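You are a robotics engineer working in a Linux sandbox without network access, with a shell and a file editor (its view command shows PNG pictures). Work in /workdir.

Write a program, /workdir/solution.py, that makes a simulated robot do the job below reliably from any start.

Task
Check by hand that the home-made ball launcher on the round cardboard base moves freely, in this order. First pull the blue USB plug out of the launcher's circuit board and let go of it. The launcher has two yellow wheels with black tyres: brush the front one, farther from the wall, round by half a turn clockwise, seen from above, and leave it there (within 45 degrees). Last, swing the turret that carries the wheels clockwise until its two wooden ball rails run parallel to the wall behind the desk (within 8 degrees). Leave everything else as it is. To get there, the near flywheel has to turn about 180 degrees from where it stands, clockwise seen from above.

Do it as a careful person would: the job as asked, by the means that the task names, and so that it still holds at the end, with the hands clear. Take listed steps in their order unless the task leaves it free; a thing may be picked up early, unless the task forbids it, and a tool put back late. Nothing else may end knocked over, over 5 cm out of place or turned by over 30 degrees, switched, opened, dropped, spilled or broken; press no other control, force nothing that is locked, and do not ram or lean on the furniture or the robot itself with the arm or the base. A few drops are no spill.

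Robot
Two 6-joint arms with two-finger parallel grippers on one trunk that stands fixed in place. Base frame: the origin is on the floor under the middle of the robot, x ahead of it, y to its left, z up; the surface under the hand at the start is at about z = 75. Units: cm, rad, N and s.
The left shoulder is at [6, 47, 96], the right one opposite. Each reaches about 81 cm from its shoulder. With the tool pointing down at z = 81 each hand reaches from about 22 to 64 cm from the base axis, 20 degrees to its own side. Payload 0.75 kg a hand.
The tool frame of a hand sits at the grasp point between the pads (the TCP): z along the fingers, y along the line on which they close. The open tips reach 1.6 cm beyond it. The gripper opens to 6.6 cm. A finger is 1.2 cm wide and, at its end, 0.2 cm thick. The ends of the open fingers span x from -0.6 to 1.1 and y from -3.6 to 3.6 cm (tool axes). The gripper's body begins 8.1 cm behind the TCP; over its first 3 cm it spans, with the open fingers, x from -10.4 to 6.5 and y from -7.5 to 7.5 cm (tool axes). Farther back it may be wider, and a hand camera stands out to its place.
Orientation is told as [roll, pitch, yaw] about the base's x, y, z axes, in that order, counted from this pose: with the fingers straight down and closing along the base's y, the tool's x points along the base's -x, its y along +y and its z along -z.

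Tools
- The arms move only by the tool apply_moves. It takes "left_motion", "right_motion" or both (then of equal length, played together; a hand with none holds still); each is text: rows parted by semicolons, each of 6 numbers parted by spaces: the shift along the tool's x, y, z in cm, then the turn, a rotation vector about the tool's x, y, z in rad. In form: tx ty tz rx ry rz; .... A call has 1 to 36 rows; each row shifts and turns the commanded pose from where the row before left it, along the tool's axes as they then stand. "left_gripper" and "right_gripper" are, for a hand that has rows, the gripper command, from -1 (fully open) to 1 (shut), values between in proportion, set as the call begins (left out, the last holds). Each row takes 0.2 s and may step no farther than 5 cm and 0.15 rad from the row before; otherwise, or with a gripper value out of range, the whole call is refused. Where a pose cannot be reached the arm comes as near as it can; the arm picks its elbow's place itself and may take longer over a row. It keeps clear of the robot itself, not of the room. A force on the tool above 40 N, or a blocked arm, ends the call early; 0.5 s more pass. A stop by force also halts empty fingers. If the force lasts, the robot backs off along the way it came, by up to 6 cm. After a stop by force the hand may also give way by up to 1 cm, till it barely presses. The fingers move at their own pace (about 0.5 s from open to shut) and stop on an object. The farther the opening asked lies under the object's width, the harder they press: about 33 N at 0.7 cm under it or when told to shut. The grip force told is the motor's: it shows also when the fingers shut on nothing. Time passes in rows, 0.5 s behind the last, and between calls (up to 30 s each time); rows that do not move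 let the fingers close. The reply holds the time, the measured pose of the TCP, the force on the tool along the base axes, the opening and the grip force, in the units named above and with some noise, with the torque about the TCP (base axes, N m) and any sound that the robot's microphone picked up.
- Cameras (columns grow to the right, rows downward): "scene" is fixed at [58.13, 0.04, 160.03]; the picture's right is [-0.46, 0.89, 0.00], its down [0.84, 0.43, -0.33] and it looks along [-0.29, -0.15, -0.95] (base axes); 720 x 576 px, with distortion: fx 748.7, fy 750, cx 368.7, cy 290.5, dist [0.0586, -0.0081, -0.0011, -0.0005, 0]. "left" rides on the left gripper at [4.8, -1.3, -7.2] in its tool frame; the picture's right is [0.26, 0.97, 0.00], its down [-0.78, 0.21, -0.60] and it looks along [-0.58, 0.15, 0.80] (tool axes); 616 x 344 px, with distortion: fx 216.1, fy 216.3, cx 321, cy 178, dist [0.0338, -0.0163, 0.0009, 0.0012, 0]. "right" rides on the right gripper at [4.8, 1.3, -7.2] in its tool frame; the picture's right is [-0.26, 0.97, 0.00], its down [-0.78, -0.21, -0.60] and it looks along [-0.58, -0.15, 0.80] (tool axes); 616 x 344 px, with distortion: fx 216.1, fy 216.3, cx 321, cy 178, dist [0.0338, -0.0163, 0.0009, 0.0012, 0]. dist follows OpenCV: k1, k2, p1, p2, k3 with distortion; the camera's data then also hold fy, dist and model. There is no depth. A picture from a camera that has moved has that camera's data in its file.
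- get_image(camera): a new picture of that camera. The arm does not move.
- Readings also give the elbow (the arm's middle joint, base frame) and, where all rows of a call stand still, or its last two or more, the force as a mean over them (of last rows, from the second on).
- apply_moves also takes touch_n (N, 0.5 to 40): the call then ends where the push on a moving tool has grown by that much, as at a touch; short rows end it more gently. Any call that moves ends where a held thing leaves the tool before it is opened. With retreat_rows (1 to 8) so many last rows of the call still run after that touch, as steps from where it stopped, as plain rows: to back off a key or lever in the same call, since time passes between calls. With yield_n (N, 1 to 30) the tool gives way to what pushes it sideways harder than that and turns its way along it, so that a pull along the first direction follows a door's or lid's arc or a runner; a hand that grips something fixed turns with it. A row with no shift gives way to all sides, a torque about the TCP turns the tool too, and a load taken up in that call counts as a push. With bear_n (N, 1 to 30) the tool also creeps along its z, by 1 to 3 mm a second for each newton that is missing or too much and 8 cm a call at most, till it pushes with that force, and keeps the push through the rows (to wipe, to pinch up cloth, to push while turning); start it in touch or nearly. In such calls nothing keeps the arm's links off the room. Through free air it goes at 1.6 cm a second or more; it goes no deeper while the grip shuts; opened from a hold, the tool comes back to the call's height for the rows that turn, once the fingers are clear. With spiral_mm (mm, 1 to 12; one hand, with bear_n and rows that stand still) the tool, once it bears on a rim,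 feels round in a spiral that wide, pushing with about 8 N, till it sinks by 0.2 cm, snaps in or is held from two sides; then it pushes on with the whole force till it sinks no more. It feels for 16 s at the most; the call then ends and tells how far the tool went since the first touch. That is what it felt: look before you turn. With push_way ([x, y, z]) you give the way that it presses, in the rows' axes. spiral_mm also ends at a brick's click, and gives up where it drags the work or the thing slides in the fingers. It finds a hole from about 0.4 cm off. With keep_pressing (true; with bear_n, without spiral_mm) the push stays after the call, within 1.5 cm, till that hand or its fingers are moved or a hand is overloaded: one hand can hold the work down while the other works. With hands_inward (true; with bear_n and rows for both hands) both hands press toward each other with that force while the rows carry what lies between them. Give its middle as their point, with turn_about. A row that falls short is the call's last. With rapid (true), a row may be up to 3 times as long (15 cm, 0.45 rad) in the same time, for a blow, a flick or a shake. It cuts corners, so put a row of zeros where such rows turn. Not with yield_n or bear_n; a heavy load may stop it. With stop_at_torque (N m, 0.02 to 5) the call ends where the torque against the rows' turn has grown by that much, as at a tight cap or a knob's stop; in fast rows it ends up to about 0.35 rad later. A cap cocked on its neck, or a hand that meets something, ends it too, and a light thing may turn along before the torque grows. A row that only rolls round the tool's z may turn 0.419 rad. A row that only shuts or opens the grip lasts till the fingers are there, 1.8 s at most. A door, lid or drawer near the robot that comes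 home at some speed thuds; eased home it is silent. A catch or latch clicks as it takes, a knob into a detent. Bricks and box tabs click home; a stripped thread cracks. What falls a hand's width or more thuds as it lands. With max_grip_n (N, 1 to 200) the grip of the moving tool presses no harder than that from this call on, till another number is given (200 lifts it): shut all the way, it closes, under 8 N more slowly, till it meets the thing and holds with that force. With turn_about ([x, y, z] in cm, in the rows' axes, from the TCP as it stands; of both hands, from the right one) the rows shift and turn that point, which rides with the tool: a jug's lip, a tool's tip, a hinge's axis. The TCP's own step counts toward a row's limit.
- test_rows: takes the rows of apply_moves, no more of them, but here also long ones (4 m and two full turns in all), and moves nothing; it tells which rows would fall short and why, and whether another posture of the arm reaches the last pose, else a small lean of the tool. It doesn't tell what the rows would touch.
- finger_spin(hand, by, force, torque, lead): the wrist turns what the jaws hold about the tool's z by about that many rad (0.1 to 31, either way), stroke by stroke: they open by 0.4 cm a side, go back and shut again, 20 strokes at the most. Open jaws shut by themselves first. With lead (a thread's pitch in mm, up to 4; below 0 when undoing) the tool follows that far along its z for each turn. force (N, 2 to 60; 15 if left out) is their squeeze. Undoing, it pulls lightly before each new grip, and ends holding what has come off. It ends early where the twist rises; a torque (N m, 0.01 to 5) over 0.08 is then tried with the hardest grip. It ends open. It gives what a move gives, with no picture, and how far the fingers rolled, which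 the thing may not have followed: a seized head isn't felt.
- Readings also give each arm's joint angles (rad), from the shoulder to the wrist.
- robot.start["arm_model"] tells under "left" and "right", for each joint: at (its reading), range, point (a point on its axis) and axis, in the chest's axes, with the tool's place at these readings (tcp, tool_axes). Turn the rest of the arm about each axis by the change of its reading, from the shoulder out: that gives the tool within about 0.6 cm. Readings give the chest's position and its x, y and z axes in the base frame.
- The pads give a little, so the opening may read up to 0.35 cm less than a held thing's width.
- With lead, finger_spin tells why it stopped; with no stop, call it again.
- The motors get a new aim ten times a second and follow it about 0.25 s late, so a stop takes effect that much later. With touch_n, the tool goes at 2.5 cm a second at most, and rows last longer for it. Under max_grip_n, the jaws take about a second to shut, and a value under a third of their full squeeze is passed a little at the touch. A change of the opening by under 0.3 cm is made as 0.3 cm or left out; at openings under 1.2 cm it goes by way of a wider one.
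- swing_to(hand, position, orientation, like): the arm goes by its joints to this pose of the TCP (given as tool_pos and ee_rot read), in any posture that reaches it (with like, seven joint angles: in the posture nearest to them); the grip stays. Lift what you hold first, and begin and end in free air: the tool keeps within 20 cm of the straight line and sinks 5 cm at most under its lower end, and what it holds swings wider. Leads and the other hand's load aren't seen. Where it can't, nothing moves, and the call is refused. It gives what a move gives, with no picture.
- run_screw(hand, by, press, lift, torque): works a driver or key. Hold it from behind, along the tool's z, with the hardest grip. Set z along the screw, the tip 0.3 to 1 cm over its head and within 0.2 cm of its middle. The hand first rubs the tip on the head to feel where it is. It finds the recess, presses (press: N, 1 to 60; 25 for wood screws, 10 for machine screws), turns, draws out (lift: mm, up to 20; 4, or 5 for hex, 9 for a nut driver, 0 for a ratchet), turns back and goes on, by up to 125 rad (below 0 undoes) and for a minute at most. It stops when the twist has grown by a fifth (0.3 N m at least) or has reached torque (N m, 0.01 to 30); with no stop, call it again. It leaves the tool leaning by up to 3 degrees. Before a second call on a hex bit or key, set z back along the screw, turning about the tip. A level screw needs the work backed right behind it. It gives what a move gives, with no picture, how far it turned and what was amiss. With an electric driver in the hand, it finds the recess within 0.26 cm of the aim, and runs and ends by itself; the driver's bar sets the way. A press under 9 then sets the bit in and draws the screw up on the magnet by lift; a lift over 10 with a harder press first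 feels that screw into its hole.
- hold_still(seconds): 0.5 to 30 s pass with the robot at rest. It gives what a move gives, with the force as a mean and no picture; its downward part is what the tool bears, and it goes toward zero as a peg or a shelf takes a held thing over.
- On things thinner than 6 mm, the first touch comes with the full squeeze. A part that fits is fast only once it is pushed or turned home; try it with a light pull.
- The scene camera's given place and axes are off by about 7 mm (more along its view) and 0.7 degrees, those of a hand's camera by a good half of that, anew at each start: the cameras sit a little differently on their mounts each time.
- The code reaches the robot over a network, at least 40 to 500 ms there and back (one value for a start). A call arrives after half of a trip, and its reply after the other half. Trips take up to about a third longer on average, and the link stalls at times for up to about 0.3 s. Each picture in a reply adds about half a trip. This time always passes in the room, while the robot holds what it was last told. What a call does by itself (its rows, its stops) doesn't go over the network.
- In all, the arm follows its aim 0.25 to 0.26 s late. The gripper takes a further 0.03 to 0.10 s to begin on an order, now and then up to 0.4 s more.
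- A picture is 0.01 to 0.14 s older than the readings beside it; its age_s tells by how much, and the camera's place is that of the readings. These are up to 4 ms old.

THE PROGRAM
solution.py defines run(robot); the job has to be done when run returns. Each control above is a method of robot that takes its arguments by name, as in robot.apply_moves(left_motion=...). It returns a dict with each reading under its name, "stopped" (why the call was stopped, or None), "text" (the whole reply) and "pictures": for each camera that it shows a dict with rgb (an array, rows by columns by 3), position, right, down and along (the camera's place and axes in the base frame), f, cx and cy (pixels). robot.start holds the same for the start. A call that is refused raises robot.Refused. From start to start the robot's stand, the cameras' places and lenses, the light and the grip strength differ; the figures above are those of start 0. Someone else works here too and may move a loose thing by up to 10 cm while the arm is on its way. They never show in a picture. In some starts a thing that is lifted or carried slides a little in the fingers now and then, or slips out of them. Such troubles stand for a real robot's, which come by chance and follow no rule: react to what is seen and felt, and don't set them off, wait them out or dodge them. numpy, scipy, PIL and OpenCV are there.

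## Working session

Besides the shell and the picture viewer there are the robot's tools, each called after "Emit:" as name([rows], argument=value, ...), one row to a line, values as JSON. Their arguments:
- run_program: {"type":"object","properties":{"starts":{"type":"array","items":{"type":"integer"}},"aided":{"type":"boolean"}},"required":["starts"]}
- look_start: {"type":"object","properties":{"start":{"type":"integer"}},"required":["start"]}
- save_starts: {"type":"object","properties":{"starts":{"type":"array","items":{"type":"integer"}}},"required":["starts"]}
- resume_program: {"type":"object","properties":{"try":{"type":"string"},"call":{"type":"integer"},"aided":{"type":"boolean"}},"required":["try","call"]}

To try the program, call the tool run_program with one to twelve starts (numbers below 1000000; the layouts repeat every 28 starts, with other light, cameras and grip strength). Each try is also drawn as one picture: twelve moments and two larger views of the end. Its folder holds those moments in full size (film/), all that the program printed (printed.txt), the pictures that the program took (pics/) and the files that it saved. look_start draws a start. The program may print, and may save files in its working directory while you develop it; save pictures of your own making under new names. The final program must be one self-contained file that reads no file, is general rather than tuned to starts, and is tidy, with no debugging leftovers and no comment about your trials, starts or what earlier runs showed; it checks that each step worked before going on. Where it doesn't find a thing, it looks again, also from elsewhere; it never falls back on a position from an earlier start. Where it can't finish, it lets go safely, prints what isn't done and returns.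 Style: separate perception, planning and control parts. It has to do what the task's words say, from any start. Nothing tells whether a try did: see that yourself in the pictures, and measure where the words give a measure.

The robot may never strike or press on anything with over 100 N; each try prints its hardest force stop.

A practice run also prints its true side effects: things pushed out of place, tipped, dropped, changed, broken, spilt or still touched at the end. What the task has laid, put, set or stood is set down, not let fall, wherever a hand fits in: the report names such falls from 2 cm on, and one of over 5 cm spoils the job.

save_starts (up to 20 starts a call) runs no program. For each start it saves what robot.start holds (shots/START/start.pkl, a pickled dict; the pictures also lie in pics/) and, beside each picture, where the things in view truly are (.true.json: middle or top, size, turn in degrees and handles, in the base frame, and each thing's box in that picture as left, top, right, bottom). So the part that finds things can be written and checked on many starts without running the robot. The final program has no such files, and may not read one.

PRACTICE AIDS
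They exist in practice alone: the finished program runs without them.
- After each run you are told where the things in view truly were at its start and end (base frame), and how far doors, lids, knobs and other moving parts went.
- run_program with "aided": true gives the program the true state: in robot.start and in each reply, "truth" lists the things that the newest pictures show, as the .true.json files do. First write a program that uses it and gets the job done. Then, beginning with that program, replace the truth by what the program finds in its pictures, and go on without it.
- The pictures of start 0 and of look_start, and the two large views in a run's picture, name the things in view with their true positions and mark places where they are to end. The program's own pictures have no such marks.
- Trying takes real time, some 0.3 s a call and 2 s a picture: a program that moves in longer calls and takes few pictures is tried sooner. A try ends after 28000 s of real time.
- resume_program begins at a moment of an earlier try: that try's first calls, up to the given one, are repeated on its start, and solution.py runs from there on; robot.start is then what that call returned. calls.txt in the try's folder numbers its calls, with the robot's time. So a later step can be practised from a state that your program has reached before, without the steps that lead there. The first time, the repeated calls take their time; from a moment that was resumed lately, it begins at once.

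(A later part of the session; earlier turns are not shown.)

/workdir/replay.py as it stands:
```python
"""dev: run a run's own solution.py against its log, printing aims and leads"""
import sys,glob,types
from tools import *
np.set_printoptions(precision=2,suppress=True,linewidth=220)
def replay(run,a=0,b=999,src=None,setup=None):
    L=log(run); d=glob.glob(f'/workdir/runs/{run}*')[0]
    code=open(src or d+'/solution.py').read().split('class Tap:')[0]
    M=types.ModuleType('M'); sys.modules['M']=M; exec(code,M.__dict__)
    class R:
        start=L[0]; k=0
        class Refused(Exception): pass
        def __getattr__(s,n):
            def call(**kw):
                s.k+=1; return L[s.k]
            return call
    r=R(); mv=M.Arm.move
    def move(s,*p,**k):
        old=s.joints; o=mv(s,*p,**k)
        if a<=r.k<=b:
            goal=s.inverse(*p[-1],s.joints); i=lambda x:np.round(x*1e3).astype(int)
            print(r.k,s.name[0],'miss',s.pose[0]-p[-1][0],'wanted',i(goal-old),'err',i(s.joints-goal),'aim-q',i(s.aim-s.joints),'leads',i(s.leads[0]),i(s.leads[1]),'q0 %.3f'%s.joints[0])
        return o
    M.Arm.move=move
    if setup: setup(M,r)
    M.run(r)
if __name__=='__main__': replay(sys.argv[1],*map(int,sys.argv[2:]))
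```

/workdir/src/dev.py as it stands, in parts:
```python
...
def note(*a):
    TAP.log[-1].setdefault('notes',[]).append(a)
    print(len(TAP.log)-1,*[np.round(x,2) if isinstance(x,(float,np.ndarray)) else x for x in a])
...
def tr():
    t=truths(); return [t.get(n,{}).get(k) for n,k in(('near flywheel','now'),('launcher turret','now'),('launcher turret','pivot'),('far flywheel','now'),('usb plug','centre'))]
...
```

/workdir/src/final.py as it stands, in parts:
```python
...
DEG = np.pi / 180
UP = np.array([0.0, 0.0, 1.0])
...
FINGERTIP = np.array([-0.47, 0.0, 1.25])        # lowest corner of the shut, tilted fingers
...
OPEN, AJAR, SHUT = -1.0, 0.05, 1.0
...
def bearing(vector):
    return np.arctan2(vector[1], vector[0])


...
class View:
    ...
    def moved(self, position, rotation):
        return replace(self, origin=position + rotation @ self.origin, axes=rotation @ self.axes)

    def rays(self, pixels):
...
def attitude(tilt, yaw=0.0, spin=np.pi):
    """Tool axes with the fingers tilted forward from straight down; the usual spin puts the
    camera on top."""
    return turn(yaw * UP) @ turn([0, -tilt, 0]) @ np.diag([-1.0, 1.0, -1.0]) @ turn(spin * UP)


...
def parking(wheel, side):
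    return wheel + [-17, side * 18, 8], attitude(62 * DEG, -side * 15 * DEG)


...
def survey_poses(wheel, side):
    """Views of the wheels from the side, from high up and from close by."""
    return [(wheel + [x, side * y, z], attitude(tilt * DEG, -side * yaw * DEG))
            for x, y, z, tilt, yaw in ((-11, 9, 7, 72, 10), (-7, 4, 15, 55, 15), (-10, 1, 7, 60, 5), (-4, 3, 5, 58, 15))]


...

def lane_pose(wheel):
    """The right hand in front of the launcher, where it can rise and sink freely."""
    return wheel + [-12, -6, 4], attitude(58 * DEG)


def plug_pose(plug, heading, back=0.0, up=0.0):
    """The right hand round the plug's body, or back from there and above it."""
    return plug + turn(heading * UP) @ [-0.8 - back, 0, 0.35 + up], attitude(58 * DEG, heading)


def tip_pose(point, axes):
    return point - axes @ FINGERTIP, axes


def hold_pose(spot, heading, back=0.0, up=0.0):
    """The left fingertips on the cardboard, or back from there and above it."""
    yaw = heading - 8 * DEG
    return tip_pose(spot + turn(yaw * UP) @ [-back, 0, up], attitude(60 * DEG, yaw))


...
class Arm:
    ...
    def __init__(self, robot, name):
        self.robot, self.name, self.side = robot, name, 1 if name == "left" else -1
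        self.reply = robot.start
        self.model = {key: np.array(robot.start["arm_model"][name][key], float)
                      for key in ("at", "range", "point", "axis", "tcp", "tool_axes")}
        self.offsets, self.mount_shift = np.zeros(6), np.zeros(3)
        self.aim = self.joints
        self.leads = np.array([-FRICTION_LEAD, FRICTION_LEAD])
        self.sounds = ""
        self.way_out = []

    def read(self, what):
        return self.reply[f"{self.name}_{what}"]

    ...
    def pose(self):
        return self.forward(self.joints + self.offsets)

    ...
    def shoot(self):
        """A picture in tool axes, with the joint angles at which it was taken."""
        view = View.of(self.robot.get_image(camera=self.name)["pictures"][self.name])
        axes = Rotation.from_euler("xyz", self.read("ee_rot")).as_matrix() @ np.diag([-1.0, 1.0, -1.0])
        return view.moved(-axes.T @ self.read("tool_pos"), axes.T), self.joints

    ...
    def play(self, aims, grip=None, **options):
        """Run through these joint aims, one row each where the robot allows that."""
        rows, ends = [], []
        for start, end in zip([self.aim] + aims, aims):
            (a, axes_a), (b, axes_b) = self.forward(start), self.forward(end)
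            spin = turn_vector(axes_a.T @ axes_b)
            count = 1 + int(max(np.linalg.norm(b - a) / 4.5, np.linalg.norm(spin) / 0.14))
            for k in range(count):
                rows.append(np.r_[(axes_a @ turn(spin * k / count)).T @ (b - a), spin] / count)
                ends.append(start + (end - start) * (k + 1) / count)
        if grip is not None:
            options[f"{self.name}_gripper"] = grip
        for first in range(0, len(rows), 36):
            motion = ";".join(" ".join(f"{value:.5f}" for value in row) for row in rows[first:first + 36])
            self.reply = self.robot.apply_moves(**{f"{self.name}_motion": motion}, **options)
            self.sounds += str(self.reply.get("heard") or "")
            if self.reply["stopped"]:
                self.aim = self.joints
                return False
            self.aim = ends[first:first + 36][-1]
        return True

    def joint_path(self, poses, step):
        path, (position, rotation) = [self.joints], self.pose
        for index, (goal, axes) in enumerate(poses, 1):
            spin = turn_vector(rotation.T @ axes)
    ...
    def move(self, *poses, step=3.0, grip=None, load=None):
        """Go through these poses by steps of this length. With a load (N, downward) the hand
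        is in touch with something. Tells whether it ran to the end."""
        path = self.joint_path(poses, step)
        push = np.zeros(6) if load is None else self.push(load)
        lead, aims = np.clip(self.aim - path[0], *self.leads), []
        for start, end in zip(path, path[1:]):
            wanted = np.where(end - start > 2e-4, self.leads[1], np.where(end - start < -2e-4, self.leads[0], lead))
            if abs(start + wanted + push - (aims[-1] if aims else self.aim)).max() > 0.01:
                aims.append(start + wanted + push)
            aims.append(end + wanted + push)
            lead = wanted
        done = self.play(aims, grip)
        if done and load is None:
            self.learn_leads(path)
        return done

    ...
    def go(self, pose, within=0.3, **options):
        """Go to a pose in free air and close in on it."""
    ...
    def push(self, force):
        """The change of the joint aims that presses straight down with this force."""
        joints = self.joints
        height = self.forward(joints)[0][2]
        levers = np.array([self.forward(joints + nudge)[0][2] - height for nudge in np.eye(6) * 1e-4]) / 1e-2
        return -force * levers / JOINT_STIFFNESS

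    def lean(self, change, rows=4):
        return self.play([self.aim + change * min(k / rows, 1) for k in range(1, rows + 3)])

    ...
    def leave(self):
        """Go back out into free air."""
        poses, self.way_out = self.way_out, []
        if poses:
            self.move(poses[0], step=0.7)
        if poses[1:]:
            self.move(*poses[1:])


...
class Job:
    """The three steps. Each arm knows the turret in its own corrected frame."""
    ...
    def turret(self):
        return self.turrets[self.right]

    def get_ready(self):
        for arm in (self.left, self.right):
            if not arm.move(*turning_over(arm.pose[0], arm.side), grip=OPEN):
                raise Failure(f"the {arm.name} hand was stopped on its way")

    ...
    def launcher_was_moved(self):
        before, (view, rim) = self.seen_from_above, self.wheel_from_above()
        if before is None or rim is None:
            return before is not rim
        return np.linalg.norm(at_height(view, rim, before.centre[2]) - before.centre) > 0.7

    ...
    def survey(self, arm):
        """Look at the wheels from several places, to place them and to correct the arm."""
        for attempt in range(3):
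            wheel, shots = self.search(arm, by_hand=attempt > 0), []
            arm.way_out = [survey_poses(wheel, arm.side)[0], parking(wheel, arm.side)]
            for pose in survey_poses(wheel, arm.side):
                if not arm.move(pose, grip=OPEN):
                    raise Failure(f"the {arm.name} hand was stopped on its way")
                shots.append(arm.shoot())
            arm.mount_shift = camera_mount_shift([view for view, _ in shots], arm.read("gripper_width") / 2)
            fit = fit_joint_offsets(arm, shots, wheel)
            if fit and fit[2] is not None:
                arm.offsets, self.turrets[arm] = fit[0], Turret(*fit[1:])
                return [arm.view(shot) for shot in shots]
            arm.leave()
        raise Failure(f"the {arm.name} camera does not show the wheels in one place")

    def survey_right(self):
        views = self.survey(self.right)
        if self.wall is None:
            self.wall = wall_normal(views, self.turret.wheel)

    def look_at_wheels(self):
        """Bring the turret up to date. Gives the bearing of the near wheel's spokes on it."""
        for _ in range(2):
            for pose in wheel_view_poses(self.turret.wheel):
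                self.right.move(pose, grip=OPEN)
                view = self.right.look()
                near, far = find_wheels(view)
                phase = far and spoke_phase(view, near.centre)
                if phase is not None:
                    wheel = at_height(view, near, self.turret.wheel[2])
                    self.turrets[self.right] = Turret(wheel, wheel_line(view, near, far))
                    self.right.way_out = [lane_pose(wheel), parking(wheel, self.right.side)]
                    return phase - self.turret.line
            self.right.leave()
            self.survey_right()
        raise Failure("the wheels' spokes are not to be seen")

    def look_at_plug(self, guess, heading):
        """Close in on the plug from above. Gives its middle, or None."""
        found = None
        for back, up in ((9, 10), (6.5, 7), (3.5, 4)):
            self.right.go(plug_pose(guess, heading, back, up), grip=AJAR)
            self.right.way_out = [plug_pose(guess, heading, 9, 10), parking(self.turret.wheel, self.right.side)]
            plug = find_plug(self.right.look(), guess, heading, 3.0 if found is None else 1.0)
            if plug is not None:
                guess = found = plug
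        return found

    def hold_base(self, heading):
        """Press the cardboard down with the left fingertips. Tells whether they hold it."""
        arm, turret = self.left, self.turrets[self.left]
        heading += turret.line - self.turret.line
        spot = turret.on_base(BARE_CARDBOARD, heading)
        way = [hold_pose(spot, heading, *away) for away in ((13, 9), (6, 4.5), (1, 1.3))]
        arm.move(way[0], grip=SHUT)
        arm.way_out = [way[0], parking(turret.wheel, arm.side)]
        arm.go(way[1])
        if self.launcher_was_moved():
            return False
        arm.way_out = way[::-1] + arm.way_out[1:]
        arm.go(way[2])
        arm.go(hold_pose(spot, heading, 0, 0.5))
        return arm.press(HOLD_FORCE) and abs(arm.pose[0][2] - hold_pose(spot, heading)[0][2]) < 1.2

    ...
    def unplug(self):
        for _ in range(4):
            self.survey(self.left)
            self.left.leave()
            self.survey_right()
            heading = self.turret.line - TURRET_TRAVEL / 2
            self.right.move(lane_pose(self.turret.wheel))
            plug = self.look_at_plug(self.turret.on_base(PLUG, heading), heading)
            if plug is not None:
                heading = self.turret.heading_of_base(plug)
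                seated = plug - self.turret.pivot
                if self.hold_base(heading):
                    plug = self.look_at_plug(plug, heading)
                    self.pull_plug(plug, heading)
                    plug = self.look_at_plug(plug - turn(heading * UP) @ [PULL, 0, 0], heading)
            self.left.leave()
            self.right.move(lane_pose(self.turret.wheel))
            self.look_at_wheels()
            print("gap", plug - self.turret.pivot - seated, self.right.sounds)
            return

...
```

```bash
cd /workdir && python - <<'EOF'
s=open('src/final.py').read()
def rep(a,b):
    global s
    assert s.count(a)==1,(s.count(a),a)
    s=s.replace(a,b)
rep('''def lane_pose(wheel):
    """The right hand in front of the launcher, where it can rise and sink freely."""
    return wheel + [-12, -6, 4], attitude(58 * DEG)
''','''def lane_pose(wheel, side):
    """A hand between the robot's body and the launcher, where it can sink and rise freely."""
    return wheel + [-10.5, 2 + side * 8, 5], attitude(60 * DEG, -side * 5 * DEG)


def way_home(wheel, side):
    return [lane_pose(wheel, side), parking(wheel, side)]
''')
rep('''            self.aim = ends[first:first + 36][-1]
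        return True
''','''            self.aim = ends[first:first + 36][-1]
            self.fell_short = "out of reach" in self.reply["text"]
            if self.fell_short:
                self.aim = self.joints + np.clip(self.aim - self.joints, *self.leads)
        return True
''')
rep('''        if done and load is None:
''','''        if done and load is None and not self.fell_short:
''')
rep('''        self.sounds = ""
''','''        self.sounds, self.fell_short = "", False
''')
rep('''            arm.way_out = [survey_poses(wheel, arm.side)[0], parking(wheel, arm.side)]
''','''            arm.way_out = way_home(wheel, arm.side)
''')
rep('''[lane_pose(wheel), parking(wheel, self.right.side)]''','''way_home(wheel, self.right.side)''')
rep('''        for back, up in ((9, 10), (6.5, 7), (3.5, 4)):
            self.right.go(plug_pose(guess, heading, back, up), grip=AJAR)
            self.right.way_out = [plug_pose(guess, heading, 9, 10), parking(self.turret.wheel, self.right.side)]
''','''        for back, up in ((6.5, 7), (3.5, 4)):
            self.right.go(plug_pose(guess, heading, back, up), grip=AJAR)
            self.right.way_out = [plug_pose(guess, heading, 6.5, 7)] + way_home(self.turret.wheel, self.right.side)
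''')
rep('''        way = [hold_pose(spot, heading, *away) for away in ((13, 9), (6, 4.5), (1, 1.3))]
        arm.move(way[0], grip=SHUT)
        arm.way_out = [way[0], parking(turret.wheel, arm.side)]
        arm.go(way[1])
        if self.launcher_was_moved():
            return False
        arm.way_out = way[::-1] + arm.way_out[1:]
        arm.go(way[2])
''','''        way = [hold_pose(spot, heading, *away) for away in ((8, 7), (6, 4.5), (1, 1.3))]
        arm.way_out = way_home(turret.wheel, arm.side)
        arm.move(lane_pose(turret.wheel, arm.side), way[0], grip=SHUT)
        arm.go(way[1])
        if self.launcher_was_moved():
            return False
        arm.way_out = way[::-1] + arm.way_out
        arm.go(way[2])
''')
rep('''            self.right.move(lane_pose(self.turret.wheel))
            plug =''','''            self.right.move(lane_pose(self.turret.wheel, -1))
            plug =''')
rep('''            self.right.move(lane_pose(self.turret.wheel))
            self.look''','''            self.right.move(*self.right.way_out[:-1])
            self.look''')
rep('''        if poses:
            self.move(poses[0], step=0.7)
        if poses[1:]:
            self.move(*poses[1:])
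''','''        if poses and np.linalg.norm(poses[0][0] - self.pose[0]) < 4:
            self.move(poses.pop(0), step=0.7, load=0)
        if poses:
            self.move(*poses)
''')
open('src/final.py','w').write(s)
s=open('src/dev.py').read()
s=s.replace("            return r\n        return call","            for k in r:\n                if 'out of reach' in k: note('SHORT',k,r[k])\n            return r\n        return call")
open('src/dev.py','w').write(s)
EOF
cat src/final.py src/dev.py > solution.py && python -c "import solution"
```

```text
(no output)
```

Emit:
run_program(starts=[0], aided=true)

```text
start 0: the program ran to its end; ended at 288 s after 185 calls; force stops 0; side effects: none; picture: runs/018_start0/film.png
truly, at the start (base frame, cm): usb plug middle [45.3, -5.9, 76.7], turned -90.0 degrees; near flywheel middle [48.1, 0.1, 90.0], turned to -0.0 degrees (shut 0.0, open 360.0); launcher turret middle [49.3, 12.1, 97.4], turned to 20.0 degrees (shut 0.0, open 30.0); jumper wire middle [46.5, -5.7, 83.3]; jumper wire middle [47.0, -6.9, 83.2]; jumper wire middle [47.9, -0.2, 81.0]; jumper wire middle [37.3, 7.7, 74.6]; jumper wire middle [42.9, 6.5, 76.6]; hot glue stick middle [51.8, -23.9, 76.3], turned -16.0 degrees; hot glue stick middle [52.1, -22.7, 76.3], turned -16.0 degrees; jumper wire middle [37.0, 8.6, 74.1]; hot glue stick middle [52.4, -21.5, 76.3], turned -16.0 degrees; far flywheel middle [58.0, 3.6, 90.2], turned to -0.0 degrees (shut 0.0, open 360.0); jumper wire middle [42.5, 10.1, 75.9]; jumper wire middle [49.6, -16.1, 76.2]; jumper wire middle [45.2, -14.2, 75.5]
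truly, at the end (base frame, cm): usb plug middle [44.1, -6.7, 76.3], turned -91.0 degrees; near flywheel middle [49.3, -0.6, 90.0], turned to 0.7 degrees (shut 0.0, open 360.0); launcher turret middle [50.4, 11.5, 97.4], turned to 19.5 degrees (shut 0.0, open 30.0); jumper wire middle [48.4, -7.6, 83.2]; jumper wire middle [47.8, -6.4, 83.3]; jumper wire middle [42.7, 11.9, 75.4]; jumper wire middle [38.1, 6.7, 75.6]; jumper wire middle [43.5, 9.3, 75.9]; jumper wire middle [46.8, -15.0, 75.5]; jumper wire middle [38.0, 7.5, 74.0]; jumper wire middle [45.5, -6.0, 77.5]; jumper wire middle [43.9, 5.8, 76.8]; jumper wire middle [44.7, -5.7, 76.3]; jumper wire middle [51.2, -16.7, 76.2]; hot glue stick middle [51.8, -23.9, 76.3], turned -16.0 degrees; hot glue stick middle [52.1, -22.7, 76.3], turned -16.0 degrees
truly, parts that move: near flywheel turns from 0 (shut) to 360 (open) degrees: -0 at the start, -0 to 0.7 on the way, 0.7 at the end; launcher turret turns from 0 (shut) to 30 (open) degrees: 20 at the start, 18.9 to 20 on the way, 19.5 at the end; far flywheel turns from 0 (shut) to 360 (open) degrees: -0 at the start, -0 to 0.2 on the way, 0.2 at the end
6.7, 76.3]]
turned 0.3594756959222349 19.03923568024708 [56.76  0.4  90.69]
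112 lean right [51.88 -4.09 90.57] [2.8, 6.3, 13.1]
116 wheels -39.55 [50.19 -2.33 90.69] off wall 20.71 true [0.4, 19.5, [55.8, 2.4, 84.8], 0.2, [44.1, -6.7, 76.3]]
turned 0.050563543882932105 18.896107587289624 [56.71  0.4  90.69]
119 lean right [51.86 -4.19 90.58] [-0.6, -2.5, 12.3]
123 wheels -39.46 [50.31 -2.38 90.69] off wall 20.59 true [0.5, 19.5, [55.8, 2.4, 84.8], 0.2, [44.1, -6.7, 76.3]]
turned -0.04064824331702839 18.76981253341789 [56.84  0.34 90.69]
127 lean right [51.59 -4.31 90.59] [-1.3, -1.3, 12.8]
131 wheels -39.87 [50.27 -2.37 90.69] off wall 20.69 true [0.5, 19.5, [55.8, 2.4, 84.8], 0.2, [44.1, -6.7, 76.3]]
turned 0.3719288364195591 18.872780553172383 [56.8   0.36 90.69]
135 lean right [51.76 -4.38 90.57] [-2.8, -2.1, 12.5]
139 wheels -40.01 [50.24 -2.32 90.69] off wall 20.78 true [0.5, 19.5, [55.8, 2.4, 84.8], 0.2, [44.1, -6.7, 76.3]]
turned 0.5122769673699158 18.960271557683306 [56.77  0.42 90.69]
143 lean right [51.75 -4.13 90.57] [-1.4, -1.4, 12.2]
147 wheels -39.44 [50.19 -2.32 90.69] off wall 20.77 true [0.5, 19.5, [55.8, 2.4, 84.8], 0.2, [44.1, -6.7, 76.3]]
turned -0.06100308097146988 18.95667538989788 [56.72  0.41 90.69]
152 lean right [51.69 -4.3  90.93] [4.5, 5.9, 0.5]
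156 wheels -39.28 [50.22 -2.46 90.69] off wall 20.63 true [0.7, 19.5, [55.8, 2.4, 84.8], 0.2, [44.1, -6.7, 76.3]]
turned -0.22178341493849152 18.81173597216341 [56.75  0.26 90.69]
159 lean right [51.68 -4.04 90.58] [2.5, 2.7, 12.2]
163 wheels -38.95 [50.3  -2.37 90.69] off wall 20.53 true [0.7, 19.5, [55.8, 2.4, 84.8], 0.2, [44.1, -6.7, 76.3]]
turned -0.5529929545432137 18.707679741333095 [56.84  0.34 90.69]
166 lean right [51.97 -4.28 90.54] [-2.2, -3.0, 12.8]
170 wheels -39.64 [50.33 -2.31 90.69] off wall 20.63 true [0.7, 19.5, [55.8, 2.4, 84.8], 0.2, [44.1, -6.7, 76.3]]
turned 0.1386860812006288 18.813774216133186 [56.86  0.41 90.69]
173 lean right [51.97 -4.28 90.54] [3.6, 7.8, 13.7]
177 wheels -39.25 [50.29 -2.29 90.69] off wall 20.74 true [0.7, 19.5, [55.8, 2.4, 84.8], 0.2, [44.1, -6.7, 76.3]]
turned -0.24897048427927282 18.927318639496114 [56.81  0.45 90.69]
180 lean right [51.8  -4.08 90.55] [-0.1, 1.7, 13.3]
184 wheels -39.42 [50.15 -2.4  90.69] off wall 20.64 true [0.7, 19.5, [55.8, 2.4, 84.8], 0.2, [44.1, -6.7, 76.3]]
turned -0.08608123954988851 18.82639011998646 [56.68  0.32 90.69]
Stopped: the wheel has turned by -0 degrees. Not done: turn the front wheel, swing the turret.
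```

```bash
cd /workdir && head -34 runs/018_start0/printed.txt | cut -c1-170; python replay.py 018 28 80 | grep miss | cut -c1-130
```

```text
13 fit left [-0.12  0.02  0.14] [ 0.01  0.93  0.1  -1.86 -0.82  2.27] [48.57  0.78 90.1 ] 20.74
23 fit right [-0.16 -0.07  0.7 ] [-0.01  0.59  0.31 -5.77  0.67  0.15] [49.01 -1.67 90.69] 18.22
23 wall -1.82
28 plug [45.64 -7.69 76.04] [ -3.37  -6.02 -14.65] true [-0.0, 20.0, [54.6, 2.9, 84.8], None, [45.3, -5.9, 76.7]]
37 lean left [47.54  9.52 74.7 ] [-4.6, 7.2, 16.9]
38 lean left [47.7   9.68 74.66] [2.9, -5.5, 23.7]
39 lean left [47.71  9.8  74.65] [-0.5, 2.7, 32.3]
39 hold True -2.28 [46.86  9.89 75.68] [-0.5, 2.7, 32.3]
43 plug [47.11 -8.45 76.04] [ -1.9   -6.78 -14.65] true [0.4, 19.2, [55.8, 2.3, 84.8], None, [46.7, -6.7, 76.7]]
46 grip 1.25 [46.41 -8.48 76.4 ] [-8.6, -11.0, 7.0]
47 HEARD pop
48 grip 3.12 [43.63 -8.45 76.29] [7.2, 11.4, -11.3]
53 plug [44.11 -8.43 76.04] [ -4.9   -6.76 -14.65] true [0.4, 19.2, [55.8, 2.3, 84.8], None, [44.1, -6.7, 76.3]]
58 wheels -38.69 [50.18 -2.34 90.69] off wall 20.85 true [0.2, 19.4, [55.8, 2.4, 84.8], 0.2, [44.1, -6.7, 76.3]]
gap [-2.67 -0.16  0.  ] pop
60 wheels -39.5 [50.2  -2.32 90.69] off wall 20.58 true [0.2, 19.4, [55.8, 2.4, 84.8], 0.2, [44.1, -6.7, 76.3]]
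63 lean right [51.86 -4.32 90.5 ] [1.2, 3.0, 12.1]
67 wheels -40.05 [50.17 -2.3  90.69] off wall 20.76 true [0.3, 19.4, [55.8, 2.4, 84.8], 0.2, [44.1, -6.7, 76.3]]
turned 0.5448430802527995 18.94640433704115 [56.69  0.44 90.69]
72 lean right [51.54 -4.21 90.93] [6.5, 8.7, 1.1]
76 wheels -39.56 [50.15 -2.37 90.69] off wall 20.68 true [0.3, 19.4, [55.8, 2.4, 84.8], 0.2, [44.1, -6.7, 76.3]]
turned 0.05905293761329122 18.858361722980867 [56.68  0.36 90.69]
79 lean right [51.71 -4.19 90.6 ] [6.4, 8.3, 13.8]
83 wheels -39.8 [50.19 -2.43 90.69] off wall 20.54 true [0.3, 19.5, [55.8, 2.4, 84.8], 0.2, [44.1, -6.7, 76.3]]
turned 0.3035039667942847 18.72193066819069 [56.73  0.28 90.69]
86 lean right [51.7  -4.34 90.56] [0.7, 0.3, 14.4]
90 wheels -39.83 [50.15 -2.34 90.69] off wall 20.7 true [0.3, 19.5, [55.8, 2.4, 84.8], 0.2, [44.1, -6.7, 76.3]]
turned 0.32707049847776 18.883817068303383 [56.67  0.39 90.69]
94 lean right [51.5  -4.08 90.59] [4.5, 5.7, 13.1]
98 wheels -39.33 [50.21 -2.4  90.69] off wall 20.67 true [0.4, 19.4, [55.8, 2.4, 84.8], 0.2, [44.1, -6.7, 76.3]]
turned -0.1753144467523671 18.852079968211324 [56.74  0.32 90.69]
103 lean right [51.52 -4.7  90.56] [1.2, 1.8, 1.5]
107 wheels -39.86 [50.24 -2.35 90.69] off wall 20.86 true [0.4, 19.5, [55.8, 2.4, 84.8], 0.2, [44.1, -6.7, 76.3]]
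turned 0.3594756959222349 19.03923568024708 [56.76  0.4  90.69]
29 l miss [ 0.18 -0.17  0.19] wanted [-118  754 -385 -272   -2  450] err [ -3  -2 -10  10  -5  -8] aim-q [ -2  16   3 -15  10  13]
30 l miss [-0.12  0.08 -0.1 ] wanted [-41  92 -50 -79 -11  55] err [-1 -3  7 -5 -8  6] aim-q [ -1  20  -5 -11   3   7] leads [ -1 
32 l miss [-0.08 -0.4   0.33] wanted [ -98  145 -168  -75  -46  -12] err [  6  -4  -7   9  -1 -16] aim-q [ -7  24   2 -20   3  10]
33 l miss [ 0.13  0.33 -0.33] wanted [-6  4  7 -9  1 16] err [ -5   8   4 -16   6   8] aim-q [-2 16  9 -4  7  6] leads [ -2 -14   
34 l miss [ 0.04  0.5  -0.55] wanted [ 5 -8 -4 16 -6 -8] err [-5  8  2  9 -1  5] aim-q [  5 -22  -1  -2   1   1] leads [  0 -22  -
35 l miss [-0.21 -0.2   0.26] wanted [-13  25 -40 -23 -10  -8] err [ 5 -7  5 -2 -1  3] aim-q [-5 19 -7 -7  2 -2] leads [ -5 -18  -
36 l miss [0.13 0.06 0.01] wanted [-5  7 -5  2  1 -3] err [-2  2 -4  4  1 -6] aim-q [-2 18 -3 -5  7  5] leads [ -2 -19  -3  -9   2
40 r miss [-0.   -0.03 -0.15] wanted [ 87 -58 -19 185 123 -83] err [ 0  4 -1  0  2  5] aim-q [  5 -36   0   1  -1   3] leads [  1 
42 r miss [0.06 0.07 0.09] wanted [-102   92  -58  -96  -73   28] err [ -1  -2   2 -11  -3   7] aim-q [ 2  8 -3  2 -5  6] leads [ 
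44 r miss [-0.1  -0.03  0.01] wanted [-63  87 -87 -37 -38 -10] err [  2  -1   0   8   3 -11] aim-q [ 0  9 -3 -5 -9 10] leads [  0 
45 r miss [-0.01  0.16  0.08] wanted [ -8  50 -24 -35  -8  46] err [ 1 -1  0 -4 -3  6] aim-q [-1 11 -2 -1 -5  5] leads [ -1 -34  -
47 r miss [0.23 0.01 0.02] wanted [ 59 -22  66   9  35  59] err [ -4   2  -9   7  -2 -10] aim-q [  9 -36  22  -2   3  17] leads [ 
49 r miss [ 0.04 -0.05 -0.04] wanted [  0 -78  25  44   3 -68] err [ 0  3 -4  5  5 -5] aim-q [  4 -36  17   0  -4  10] leads [ -1 
50 r miss [ 0.06 -0.2  -0.12] wanted [ 147 -157  140  103   87   -8] err [-2  0  7 -7 -1 13] aim-q [  7 -37  11   7  -3  -3] leads
52 r miss [-0.03  0.07  0.16] wanted [-64  90 -51 -73 -48  36] err [ 1 -3  0  1  1  2] aim-q [-1 12 -4 -1 -8  2] leads [ -1 -35  -
54 l miss [-0.06  0.03 -0.2 ] wanted [ 24 -45  42  14  -4   9] err [ 2  5 -3  7  2  1] aim-q [  1 -24  11 -13  -1   4] leads [ -2 
55 l miss [0.04 0.06 0.34] wanted [ 220 -950  619  363   43 -447] err [ 0 -8  2 -7  3 11] aim-q [  3 -11   6  -2  -2  -6] leads [ 
56 r miss [-0.06  0.    0.13] wanted [  19 -372   51  142   -1 -398] err [  2   0  -6  10   8 -13] aim-q [ -4 -35   2  -3 -17   9]
57 r miss [ 0.03  0.06 -0.24] wanted [-151   71 -151  -32 -258 -193] err [-2  4  1 -1 -8  1] aim-q [-2  9 -4 -2 -9  8] leads [ -2 
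59 r miss [-0.05  0.18  0.21] wanted [-29  -2  -2  -5 -18 -12] err [ 3 -1 -5  0  1 -4] aim-q [ -5 -36   0  -6 -10  12] leads [ -5 
61 r miss [ 0.01 -0.05 -0.24] wanted [-103  162 -273  448  -18 -478] err [  0   3   3 -10  -1  17] aim-q [-5  5 -3  8 -4 -6] leads
62 r miss [ 0.12 -0.05  0.11] wanted [  0  17  14 -32 -22  35] err [-2  1 -5  4  4 -2] aim-q [ -3   5  16  -5 -13   6] leads [ -5 
64 r miss [-0.21  0.05  0.13] wanted [ 19 -41  78 -63 -16  88] err [ 4 -6  8 -7 -1  4] aim-q [  0 -16  18   8  -3   1] leads [ -5 
65 r miss [-0.   -0.02  0.12] wanted [  0 -30 -22  62  28 -75] err [ 0 -2  1 -1  1  0] aim-q [  0 -36  -1   7  -6  -5] leads [ -5 
66 r miss [-0.25  0.14 -0.07] wanted [  81 -112  191 -394   29  413] err [ 3 -3  6  2 -8 -1] aim-q [  1 -33  10  -6   2   6] leads
68 r miss [ 0.06 -0.12 -0.1 ] wanted [-103  164 -283  446   -8 -480] err [ 0  2  0 -5  5  4] aim-q [-6  5 -4 11 -4 -9] leads [ -6 
69 r miss [ 0.26 -0.04  0.23] wanted [  0  19  18 -37 -29  48] err [ -2   3 -14   7  11 -15] aim-q [ -4   2  24 -11 -20  19] leads
70 r miss [-0.09 -0.05 -0.48] wanted [  2  -3  14  -7 -11  15] err [ 0  3  9 -8 -8 15] aim-q [  2 -39  15  -3 -12   3] leads [ -6 
71 r miss [-0.05 -0.03 -0.  ] wanted [  0  -3  -9   8   8 -15] err [  1   0  -4  11   8 -12] aim-q [  1 -40   3   0  -7   2] leads
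73 r miss [-0.07 -0.19 -0.31] wanted [ 15 -38  77 -72 -21  83] err [-1  0  8 -3 -1  0] aim-q [  3 -24  18   0  -5   9] leads [ -6 
74 r miss [-0.12  0.08 -0.2 ] wanted [  0 -29 -22  60  29 -74] err [ 2  1  5 -6 -5  9] aim-q [  0 -41  -2   6  -2  -6] leads [ -6 
75 r miss [-0.09  0.01  0.37] wanted [  84 -116  191 -405   28  423] err [ 2 -7  1  3  2 -9] aim-q [  0 -34  14  -8  -4  14] leads
77 r miss [ 0.17 -0.15  0.22] wanted [-103  166 -274  444  -21 -471] err [-4 -3 -2  3  2 -4] aim-q [-3  5  0  2 -6  2] leads [ -3 
78 r miss [0.04 0.04 0.13] wanted [  4  23  20 -46 -25  57] err [  0  -1   1 -10  -3  11] aim-q [  1   7  14   0 -11   4] leads [ 
80 r miss [ 0.   -0.09  0.04] wanted [ 15 -40  72 -41  -8  65] err [ 0 -2  1  1  3 -2] aim-q [  2 -14  22   6  -4   6] leads [ -3 
```

View /workdir/runs/018_start0/film.png

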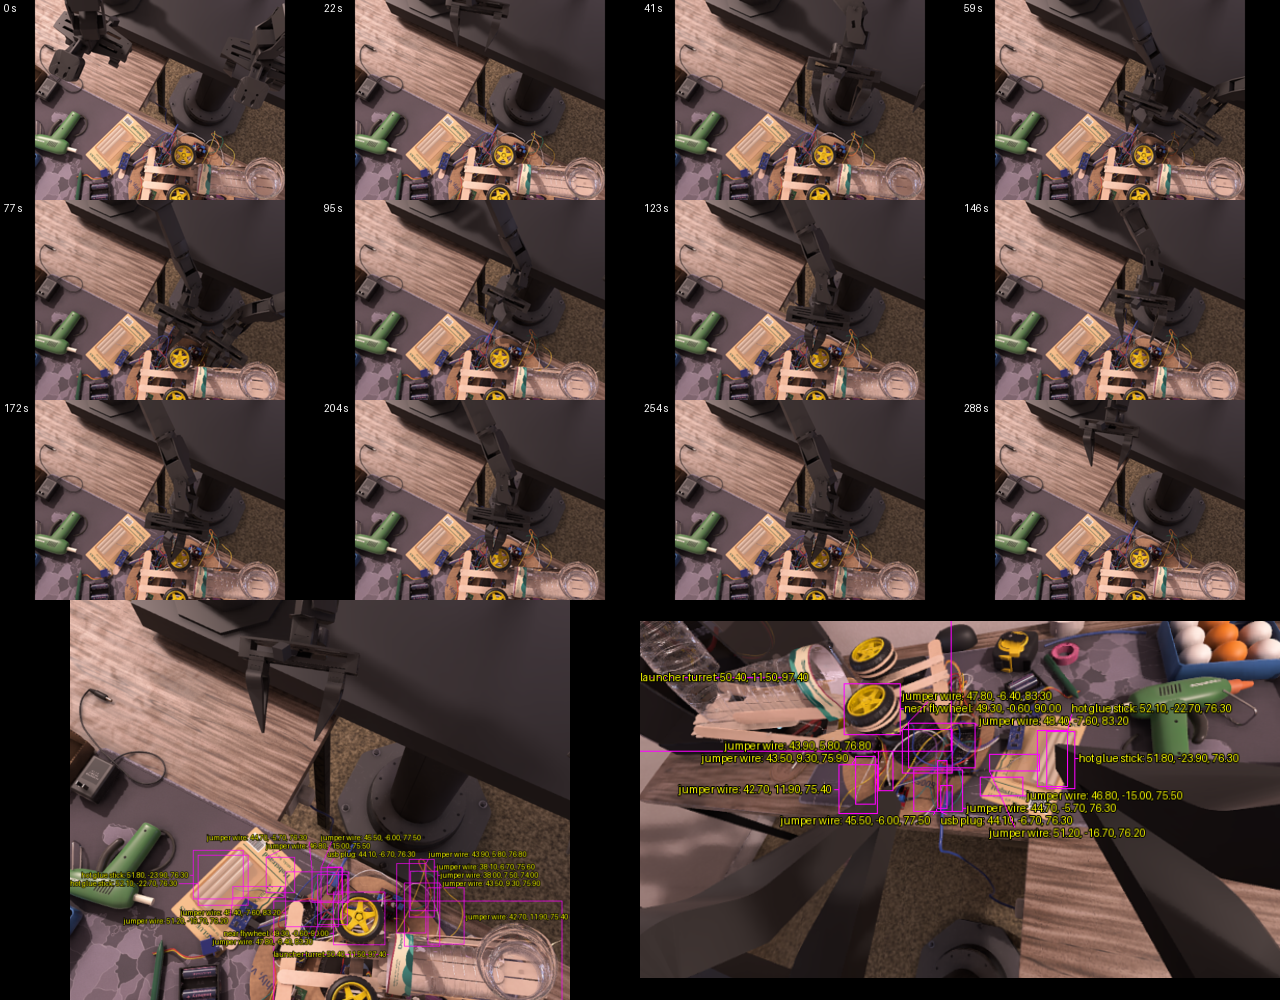

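```bash
cd /workdir && for r in 012 013 014; do echo == $r; awk '/^def run/,0' runs/${r}_start0/solution.py | head -48 | cut -c1-220 | grep -v '^class Tap' | awk '/^def note|Dev only/{exit} {print}'; cut -c1-150 runs/${r}_start0/printed.txt | tail -22; done
```

```text
== 012
def run(robot):
  b=Bot3(robot)
  try:
    L=ori(60,0,180)
    b.path('left',[([28,14,102],ori(30)),([30,14,98],ori(50,0,90)),([30,12,96],L)],grip=-1)
    b.pic('left')
    b.go('left',[32,22,97],ori(70,-10,180));b.pic('left')
    b.go('left',[32,22,88],ori(80,-10,180));b.pic('left')
    b.go('left',[36,8,98],ori(55,-20,180));b.pic('left')
    b.go('left',[30,22,96],ori(70,0,180))
    b.path('right',[([36,-14,99],ori(30)),([36,-12,97],ori(50,0,-90)),([36,-10,96],ori(55,0,-180))],grip=-1)
    b.pic('right')
    O=ori(45,35,-180)
    b.go('right',[44,-3,98],O);b.pic('right')
    b.grip('right',1);b.pic('right')
    c=np.array([48.1,.1,91.0])
    def at(a,h,r=2.6): a=np.radians(a); return c+[r*np.cos(a),r*np.sin(a),h]-O@[0,0,1.6]
    for k in range(2):
        b.go('right',at(265,2),O,step=1.5)
        b.go('right',at(265,.8),O,step=.5)
        b.pic('right')
        b.go('right',at(265,-.4),O,step=.3,contact=True)
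        b.pic('right')
        for a in (265,235,205):
            b.path('right',[(at(a-d,-.4),O) for d in(7.5,15,22.5,30)],contact=True)
            b.pic('right')
        b.go('right',at(175,2),O,step=.5)
        b.pic('right')
    b.go('right',[44,-3,98],O);b.pic('right')
  finally:
    b.save()
   pic right ('plug', [45.3, -5.9, 76.7], (-90.0, 90)) ('flywheel', [48.0, 0.3, 90.0], 11.2) ('turret', [49.6, 12.2, 97.4], 18.2) ('launcher', [55.0, 
t39.8 r at [45.05 -1.48 92.34] err [0.24 0.17 0.61] [ 0.8 -1.2  0. ] F [-8.5, -13.3, 6.8] w 0.0 26.3  
   pic right ('plug', [45.3, -5.9, 76.7], (-90.0, 90)) ('flywheel', [48.0, 0.3, 90.0], 11.2) ('turret', [49.6, 12.2, 97.4], 18.2) ('launcher', [55.0, 
t41.7 r at [44.88 -0.23 92.34] err [0.3  0.1  0.61] [ 0.8 -0.8  0. ] F [-8.5, -12.3, 5.4] w 0.0 25.7  
   pic right ('plug', [45.3, -5.9, 76.7], (-90.0, 90)) ('flywheel', [48.0, 0.3, 90.0], 11.2) ('turret', [49.6, 12.2, 97.4], 18.2) ('launcher', [55.0, 
t43.6 r at [44.54 -0.37 92.93] err [-0.05 -0.05 -1.2 ] [-0.8  0.6  0.2] F [-0.3, -1.8, -9.8] w 0.0 25.9  
   pic right ('plug', [45.3, -5.9, 76.7], (-90.0, 90)) ('flywheel', [48.0, 0.3, 90.0], 13.7) ('turret', [49.7, 12.3, 97.4], 17.9) ('launcher', [55.0, 
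t45.3 r at [46.88 -3.19 94.38] err [-0.06 -0.05  0.25] [ 0.1 -0.1 -0.1] F [12.6, 16.4, -2.2] w 0.0 25.6  
t46.8 r at [46.98 -3.23 93.57] err [ 0.03 -0.09  0.64] [ 0.5 -0.3 -0.3] F [1.3, 2.9, 7.5] w 0.0 25.8  
   pic right ('plug', [45.3, -5.9, 76.7], (-90.0, 90)) ('flywheel', [48.0, 0.3, 90.0], 13.7) ('turret', [49.7, 12.3, 97.4], 17.9) ('launcher', [55.0, 
t49.1 r at [47.09 -3.14 92.33] err [ 0.15 -0.01  0.6 ] [ 0.6 -0.5  0. ] F [-2.4, -1.4, 8.3] w 0.0 25.3  
   pic right ('plug', [45.3, -5.9, 76.7], (-90.0, 90)) ('flywheel', [48.0, 0.5, 90.0], 18.9) ('turret', [49.9, 12.4, 97.4], 16.5) ('launcher', [55.0, 
t51.0 r at [45.83 -2.53 92.41] err [0.15 0.15 0.68] [ 0.9 -0.7  0. ] F [10.5, 13.1, 0.4] w 0.0 26.2  
   pic right ('plug', [45.3, -5.9, 76.7], (-90.0, 90)) ('flywheel', [48.0, 0.5, 90.0], 19.1) ('turret', [49.9, 12.4, 97.4], 16.4) ('launcher', [55.0, 
t53.2 r at [44.98 -1.46 92.33] err [0.16 0.19 0.6 ] [ 0.8 -0.9 -0.2] F [-8.7, -13.7, 3.9] w 0.0 26.1  
   pic right ('plug', [45.3, -5.9, 76.7], (-90.0, 90)) ('flywheel', [47.9, 0.5, 90.0], 19.0) ('turret', [50.0, 12.4, 97.4], 16.0) ('launcher', [55.0, 
t55.2 r at [44.75 -0.16 92.34] err [0.16 0.16 0.61] [ 0.6 -0.7  0. ] F [-9.7, -14.7, 2.7] w 0.0 25.8  
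   pic right ('plug', [45.3, -5.9, 76.7], (-90.0, 90)) ('flywheel', [47.9, 0.5, 90.0], 19.4) ('turret', [50.0, 12.4, 97.4], 15.8) ('launcher', [55.0, 
t57.3 r at [44.61 -0.36 93.46] err [ 0.03 -0.04 -0.67] [-0.6  0.1  0.1] F [2.0, 0.2, -8.8] w 0.0 25.9  
   pic right ('plug', [45.3, -5.9, 76.7], (-90.0, 90)) ('flywheel', [47.9, 0.6, 90.0], 20.3) ('turret', [50.0, 12.4, 97.4], 15.7) ('launcher', [55.0, 
t58.7 r at [43.94 -2.96 98.35] err [-0.06  0.04  0.35] [ 0.4 -0.1 -0.2] F [10.3, 15.8, -2.1] w 0.0 26.0  
   pic right ('plug', [45.3, -5.9, 76.7], (-90.0, 90)) ('flywheel', [47.9, 0.6, 90.0], 20.3) ('turret', [50.0, 12.4, 97.4], 15.7) ('launcher', [55.0, 
== 013
def run(robot):
  b=Bot3(robot)
  def st(tag):
    r=robot.get_image(camera='right'); b.log.append(r); T={t['name']:t for t in r['truth']}
    print('==',tag,T['near flywheel']['now'],T['launcher turret']['now'],T['near flywheel']['centre'],'| z',b.pose('right')[0][2].round(2),b.last['right_ft_force']); return np.r_[T['near flywheel']['centre'][:2],91.2]
  try:
    b.tell=lambda *a:None
    b.go('left',[28,22,104],ori(0))
    b.path('right',[([36,-14,99],ori(30)),([36,-12,97],ori(50,0,-90)),([36,-10,96],ori(55,0,-180))],grip=1)
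    O=ori(45,35,-180)
    b.go('right',[44,-3,98],O);c=st('start')
    def at(a,h,r=2.6): a=np.radians(a); return c+[r*np.cos(a),r*np.sin(a),h]-O@[0,0,1.6]
    down=(O.T@[0,0,-1]).tolist()
    for depth,bear in((.5,0),(1.0,0),(1.6,0),(0,2),(0,5)):
        b.go('right',at(255,2),O,step=1.5)
        b.go('right',at(255,-depth),O,step=.3,contact=True)
        kw=dict(bear_n=bear,push_way=down) if bear else {}
        if bear: b.play('right',[np.zeros(6)]*3,**kw)
        st('down %s %s'%(depth,bear))
        b.path('right',[(at(255-d,-depth),O) for d in np.arange(7.5,61,7.5)],contact=True,**kw)
        st('  stroke')
        b.go('right',b.pose('right')[0]+[0,0,2.5],O,step=.5)
        c=st('  up')
  finally:
    b.save()
== start -0.0 20.0 [48.1, 0.1, 90.0] | z 97.35 [-11.1, -13.4, -0.9]
== down 0.5 0 8.3 17.5 [48.0, 0.3, 90.0] | z 92.31 [5.3, 8.2, 11.0]
==   stroke 8.3 17.5 [48.0, 0.3, 90.0] | z 92.34 [-8.0, -13.6, 4.8]
==   up 8.3 17.5 [48.0, 0.3, 90.0] | z 93.83 [-0.4, -0.8, -9.9]
== down 1.0 0 10.9 16.7 [48.0, 0.4, 90.0] | z 92.38 [1.2, 3.1, 8.6]
==   stroke 10.9 16.7 [48.0, 0.4, 90.0] | z 92.31 [-7.9, -15.4, 4.5]
==   up 10.9 16.7 [48.0, 0.4, 90.0] | z 94.75 [0.0, -1.8, -8.8]
== down 1.6 0 14.6 15.9 [47.9, 0.5, 90.0] | z 92.23 [3.0, 5.6, 11.5]
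==   stroke 14.6 15.9 [47.9, 0.5, 90.0] | z 92.38 [-8.1, -13.1, 6.8]
==   up 14.6 15.9 [47.9, 0.5, 90.0] | z 94.85 [-0.3, -1.0, -9.2]
== down 0 2 14.6 15.9 [47.9, 0.5, 90.0] | z 92.6 [1.7, 3.5, 6.5]
==   stroke 3.2 14.5 [47.9, 0.7, 90.0] | z 92.36 [-7.9, -14.3, 4.0]
==   up 3.3 14.5 [47.9, 0.7, 90.0] | z 93.41 [-1.3, -1.0, -10.0]
== down 0 5 5.1 13.9 [47.9, 0.8, 90.0] | z 92.29 [1.1, 3.3, 8.4]
==   stroke 4.1 13.9 [47.9, 0.8, 90.0] | z 92.27 [-6.2, -10.9, 8.6]
==   up 4.2 13.9 [47.9, 0.8, 90.0] | z 92.76 [-0.7, -1.5, -9.5]
== 014
def run(robot):
  b=Bot3(robot)
  def st(tag):
    r=robot.get_image(camera='right'); b.log.append(r); T={t['name']:t for t in r['truth']}; c=np.r_[T['near flywheel']['centre'][:2],91.2]
    p,R=b.pose('right'); d=p+R@[0,0,1.6]-c
    print('==',tag,T['near flywheel']['now'],T['launcher turret']['now'],'| r %.2f az %.0f h %.2f'%(np.hypot(*d[:2]),np.degrees(np.arctan2(d[1],d[0]))%360,d[2]),b.last['right_ft_force']); return c
  try:
    b.tell=lambda *a:None
    b.go('left',[28,22,104],ori(0))
    b.path('right',[([36,-14,99],ori(30)),([36,-12,97],ori(50,0,-90)),([36,-10,96],ori(55,0,-180))],grip=1)
    O=ori(45,35,-180)
    b.go('right',[44,-3,98],O);c=st('start')
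    def at(a,h,r=2.6): a=np.radians(a); return c+[r*np.cos(a),r*np.sin(a),h]-O@[0,0,1.6]
    for r in (1.2,2.0,2.9):
        b.go('right',at(235,2,r),O,step=1.5)
        b.go('right',at(235,1,r),O,step=.3)
        for k in range(8):
            z=b.pose('right')[0][2]
            b.shove('right',np.array([0,.006,0,0,0,0,0]),1)
            if z-b.pose('right')[0][2]<.08 and z<92.8: break
        st('down %s %d'%(r,k))
        for k in range(3):
            b.shove('right',np.array([.012,0,0,0,0,0,0]),2)
            st('  stroke')
        b.go('right',b.pose('right')[0]+[0,0,2.5],O,step=.5)
        c=st('  up')
  finally:
    b.save()
== start -0.0 20.0 | r 4.01 az 217 h 5.22 [-10.3, -13.6, -1.1]
== down 1.2 1 0.7 20.0 | r 1.19 az 244 h 0.07 [-3.0, -3.1, 7.4]
==   stroke -4.7 19.3 | r 1.11 az 232 h 0.09 [0.5, 0.0, 6.2]
==   stroke -12.1 18.2 | r 1.19 az 219 h 0.01 [-2.0, -4.6, 5.7]
==   stroke -16.7 16.6 | r 1.44 az 204 h 0.03 [-1.7, -6.7, 4.5]
==   up -17.6 16.5 | r 1.48 az 204 h 1.45 [0.4, -1.5, -10.2]
== down 2.0 4 -15.8 16.1 | r 1.99 az 242 h 0.02 [-1.6, -1.3, 7.9]
==   stroke -24.9 16.0 | r 1.93 az 231 h 0.04 [-2.6, -7.2, 5.3]
==   stroke -34.0 15.7 | r 1.94 az 215 h 0.05 [-1.3, -4.6, 5.7]
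==   stroke -41.8 15.5 | r 2.09 az 201 h 0.11 [1.6, -2.3, 6.3]
==   up -42.7 15.5 | r 2.13 az 199 h 2.29 [1.4, -1.6, -9.5]
== down 2.9 2 -42.7 15.5 | r 3.01 az 236 h 0.27 [2.4, 2.3, 5.8]
==   stroke -42.7 15.5 | r 3.12 az 223 h 0.01 [-4.0, -7.8, 2.1]
==   stroke -42.7 15.5 | r 3.29 az 210 h -0.06 [-5.5, -9.5, 1.2]
==   stroke -42.7 15.5 | r 3.48 az 200 h -0.01 [-1.6, -2.6, 4.4]
==   up -42.7 15.5 | r 3.48 az 202 h 1.99 [0.4, -1.8, -8.6]
```

```bash
cd /workdir && cat > src/exp3.py <<'EOF'


def run(robot):
    job=Job(robot); job.get_ready(); job.survey_right(); arm=job.right; L=job.left
    L.move((job.turret.wheel+[-13,14,1],attitude(88*DEG,-45*DEG)),grip=OPEN)
    def st(tag):
        arm.shoot(); d=arm.pose[0]+arm.pose[1]@FINGERTIP-job.turret.wheel
        note(tag,'r %.2f az %.0f h %.2f'%(np.hypot(*d[:2]),bearing(d)/DEG%360,d[2]),arm.read('ft_force'),tr()[:3])
    for r,F,az in((2.35,6,310),(1.6,6,310),(1.0,6,310),(2.35,1,310),(2.0,6,240)):
        job.look_at_wheels(); w=job.turret.wheel
        P=lambda a,up: tip_pose(w+[r*np.cos(a*DEG),r*np.sin(a*DEG),up],attitude(50*DEG,15*DEG))
        arm.move(P(az,2),grip=SHUT); arm.move(P(az,.5),step=.7); st('above %s %s'%(r,F))
        arm.lean(arm.push(F+4)); st('down'); L.shoot()
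        level=arm.pose[0][2]-P(az,0)[0][2]
        for a in(az,az-20):
            arm.move(*[P(a-d,level) for d in(5,10,15,20)],step=.7,load=F); st('stroke')
        p,A=arm.pose; arm.move((p+2*UP,A),step=.9)
    job.look_at_wheels()
EOF
cat src/final.py src/exp3.py src/dev.py > solution.py && python -c "import solution"
```

```text
(no output)
```

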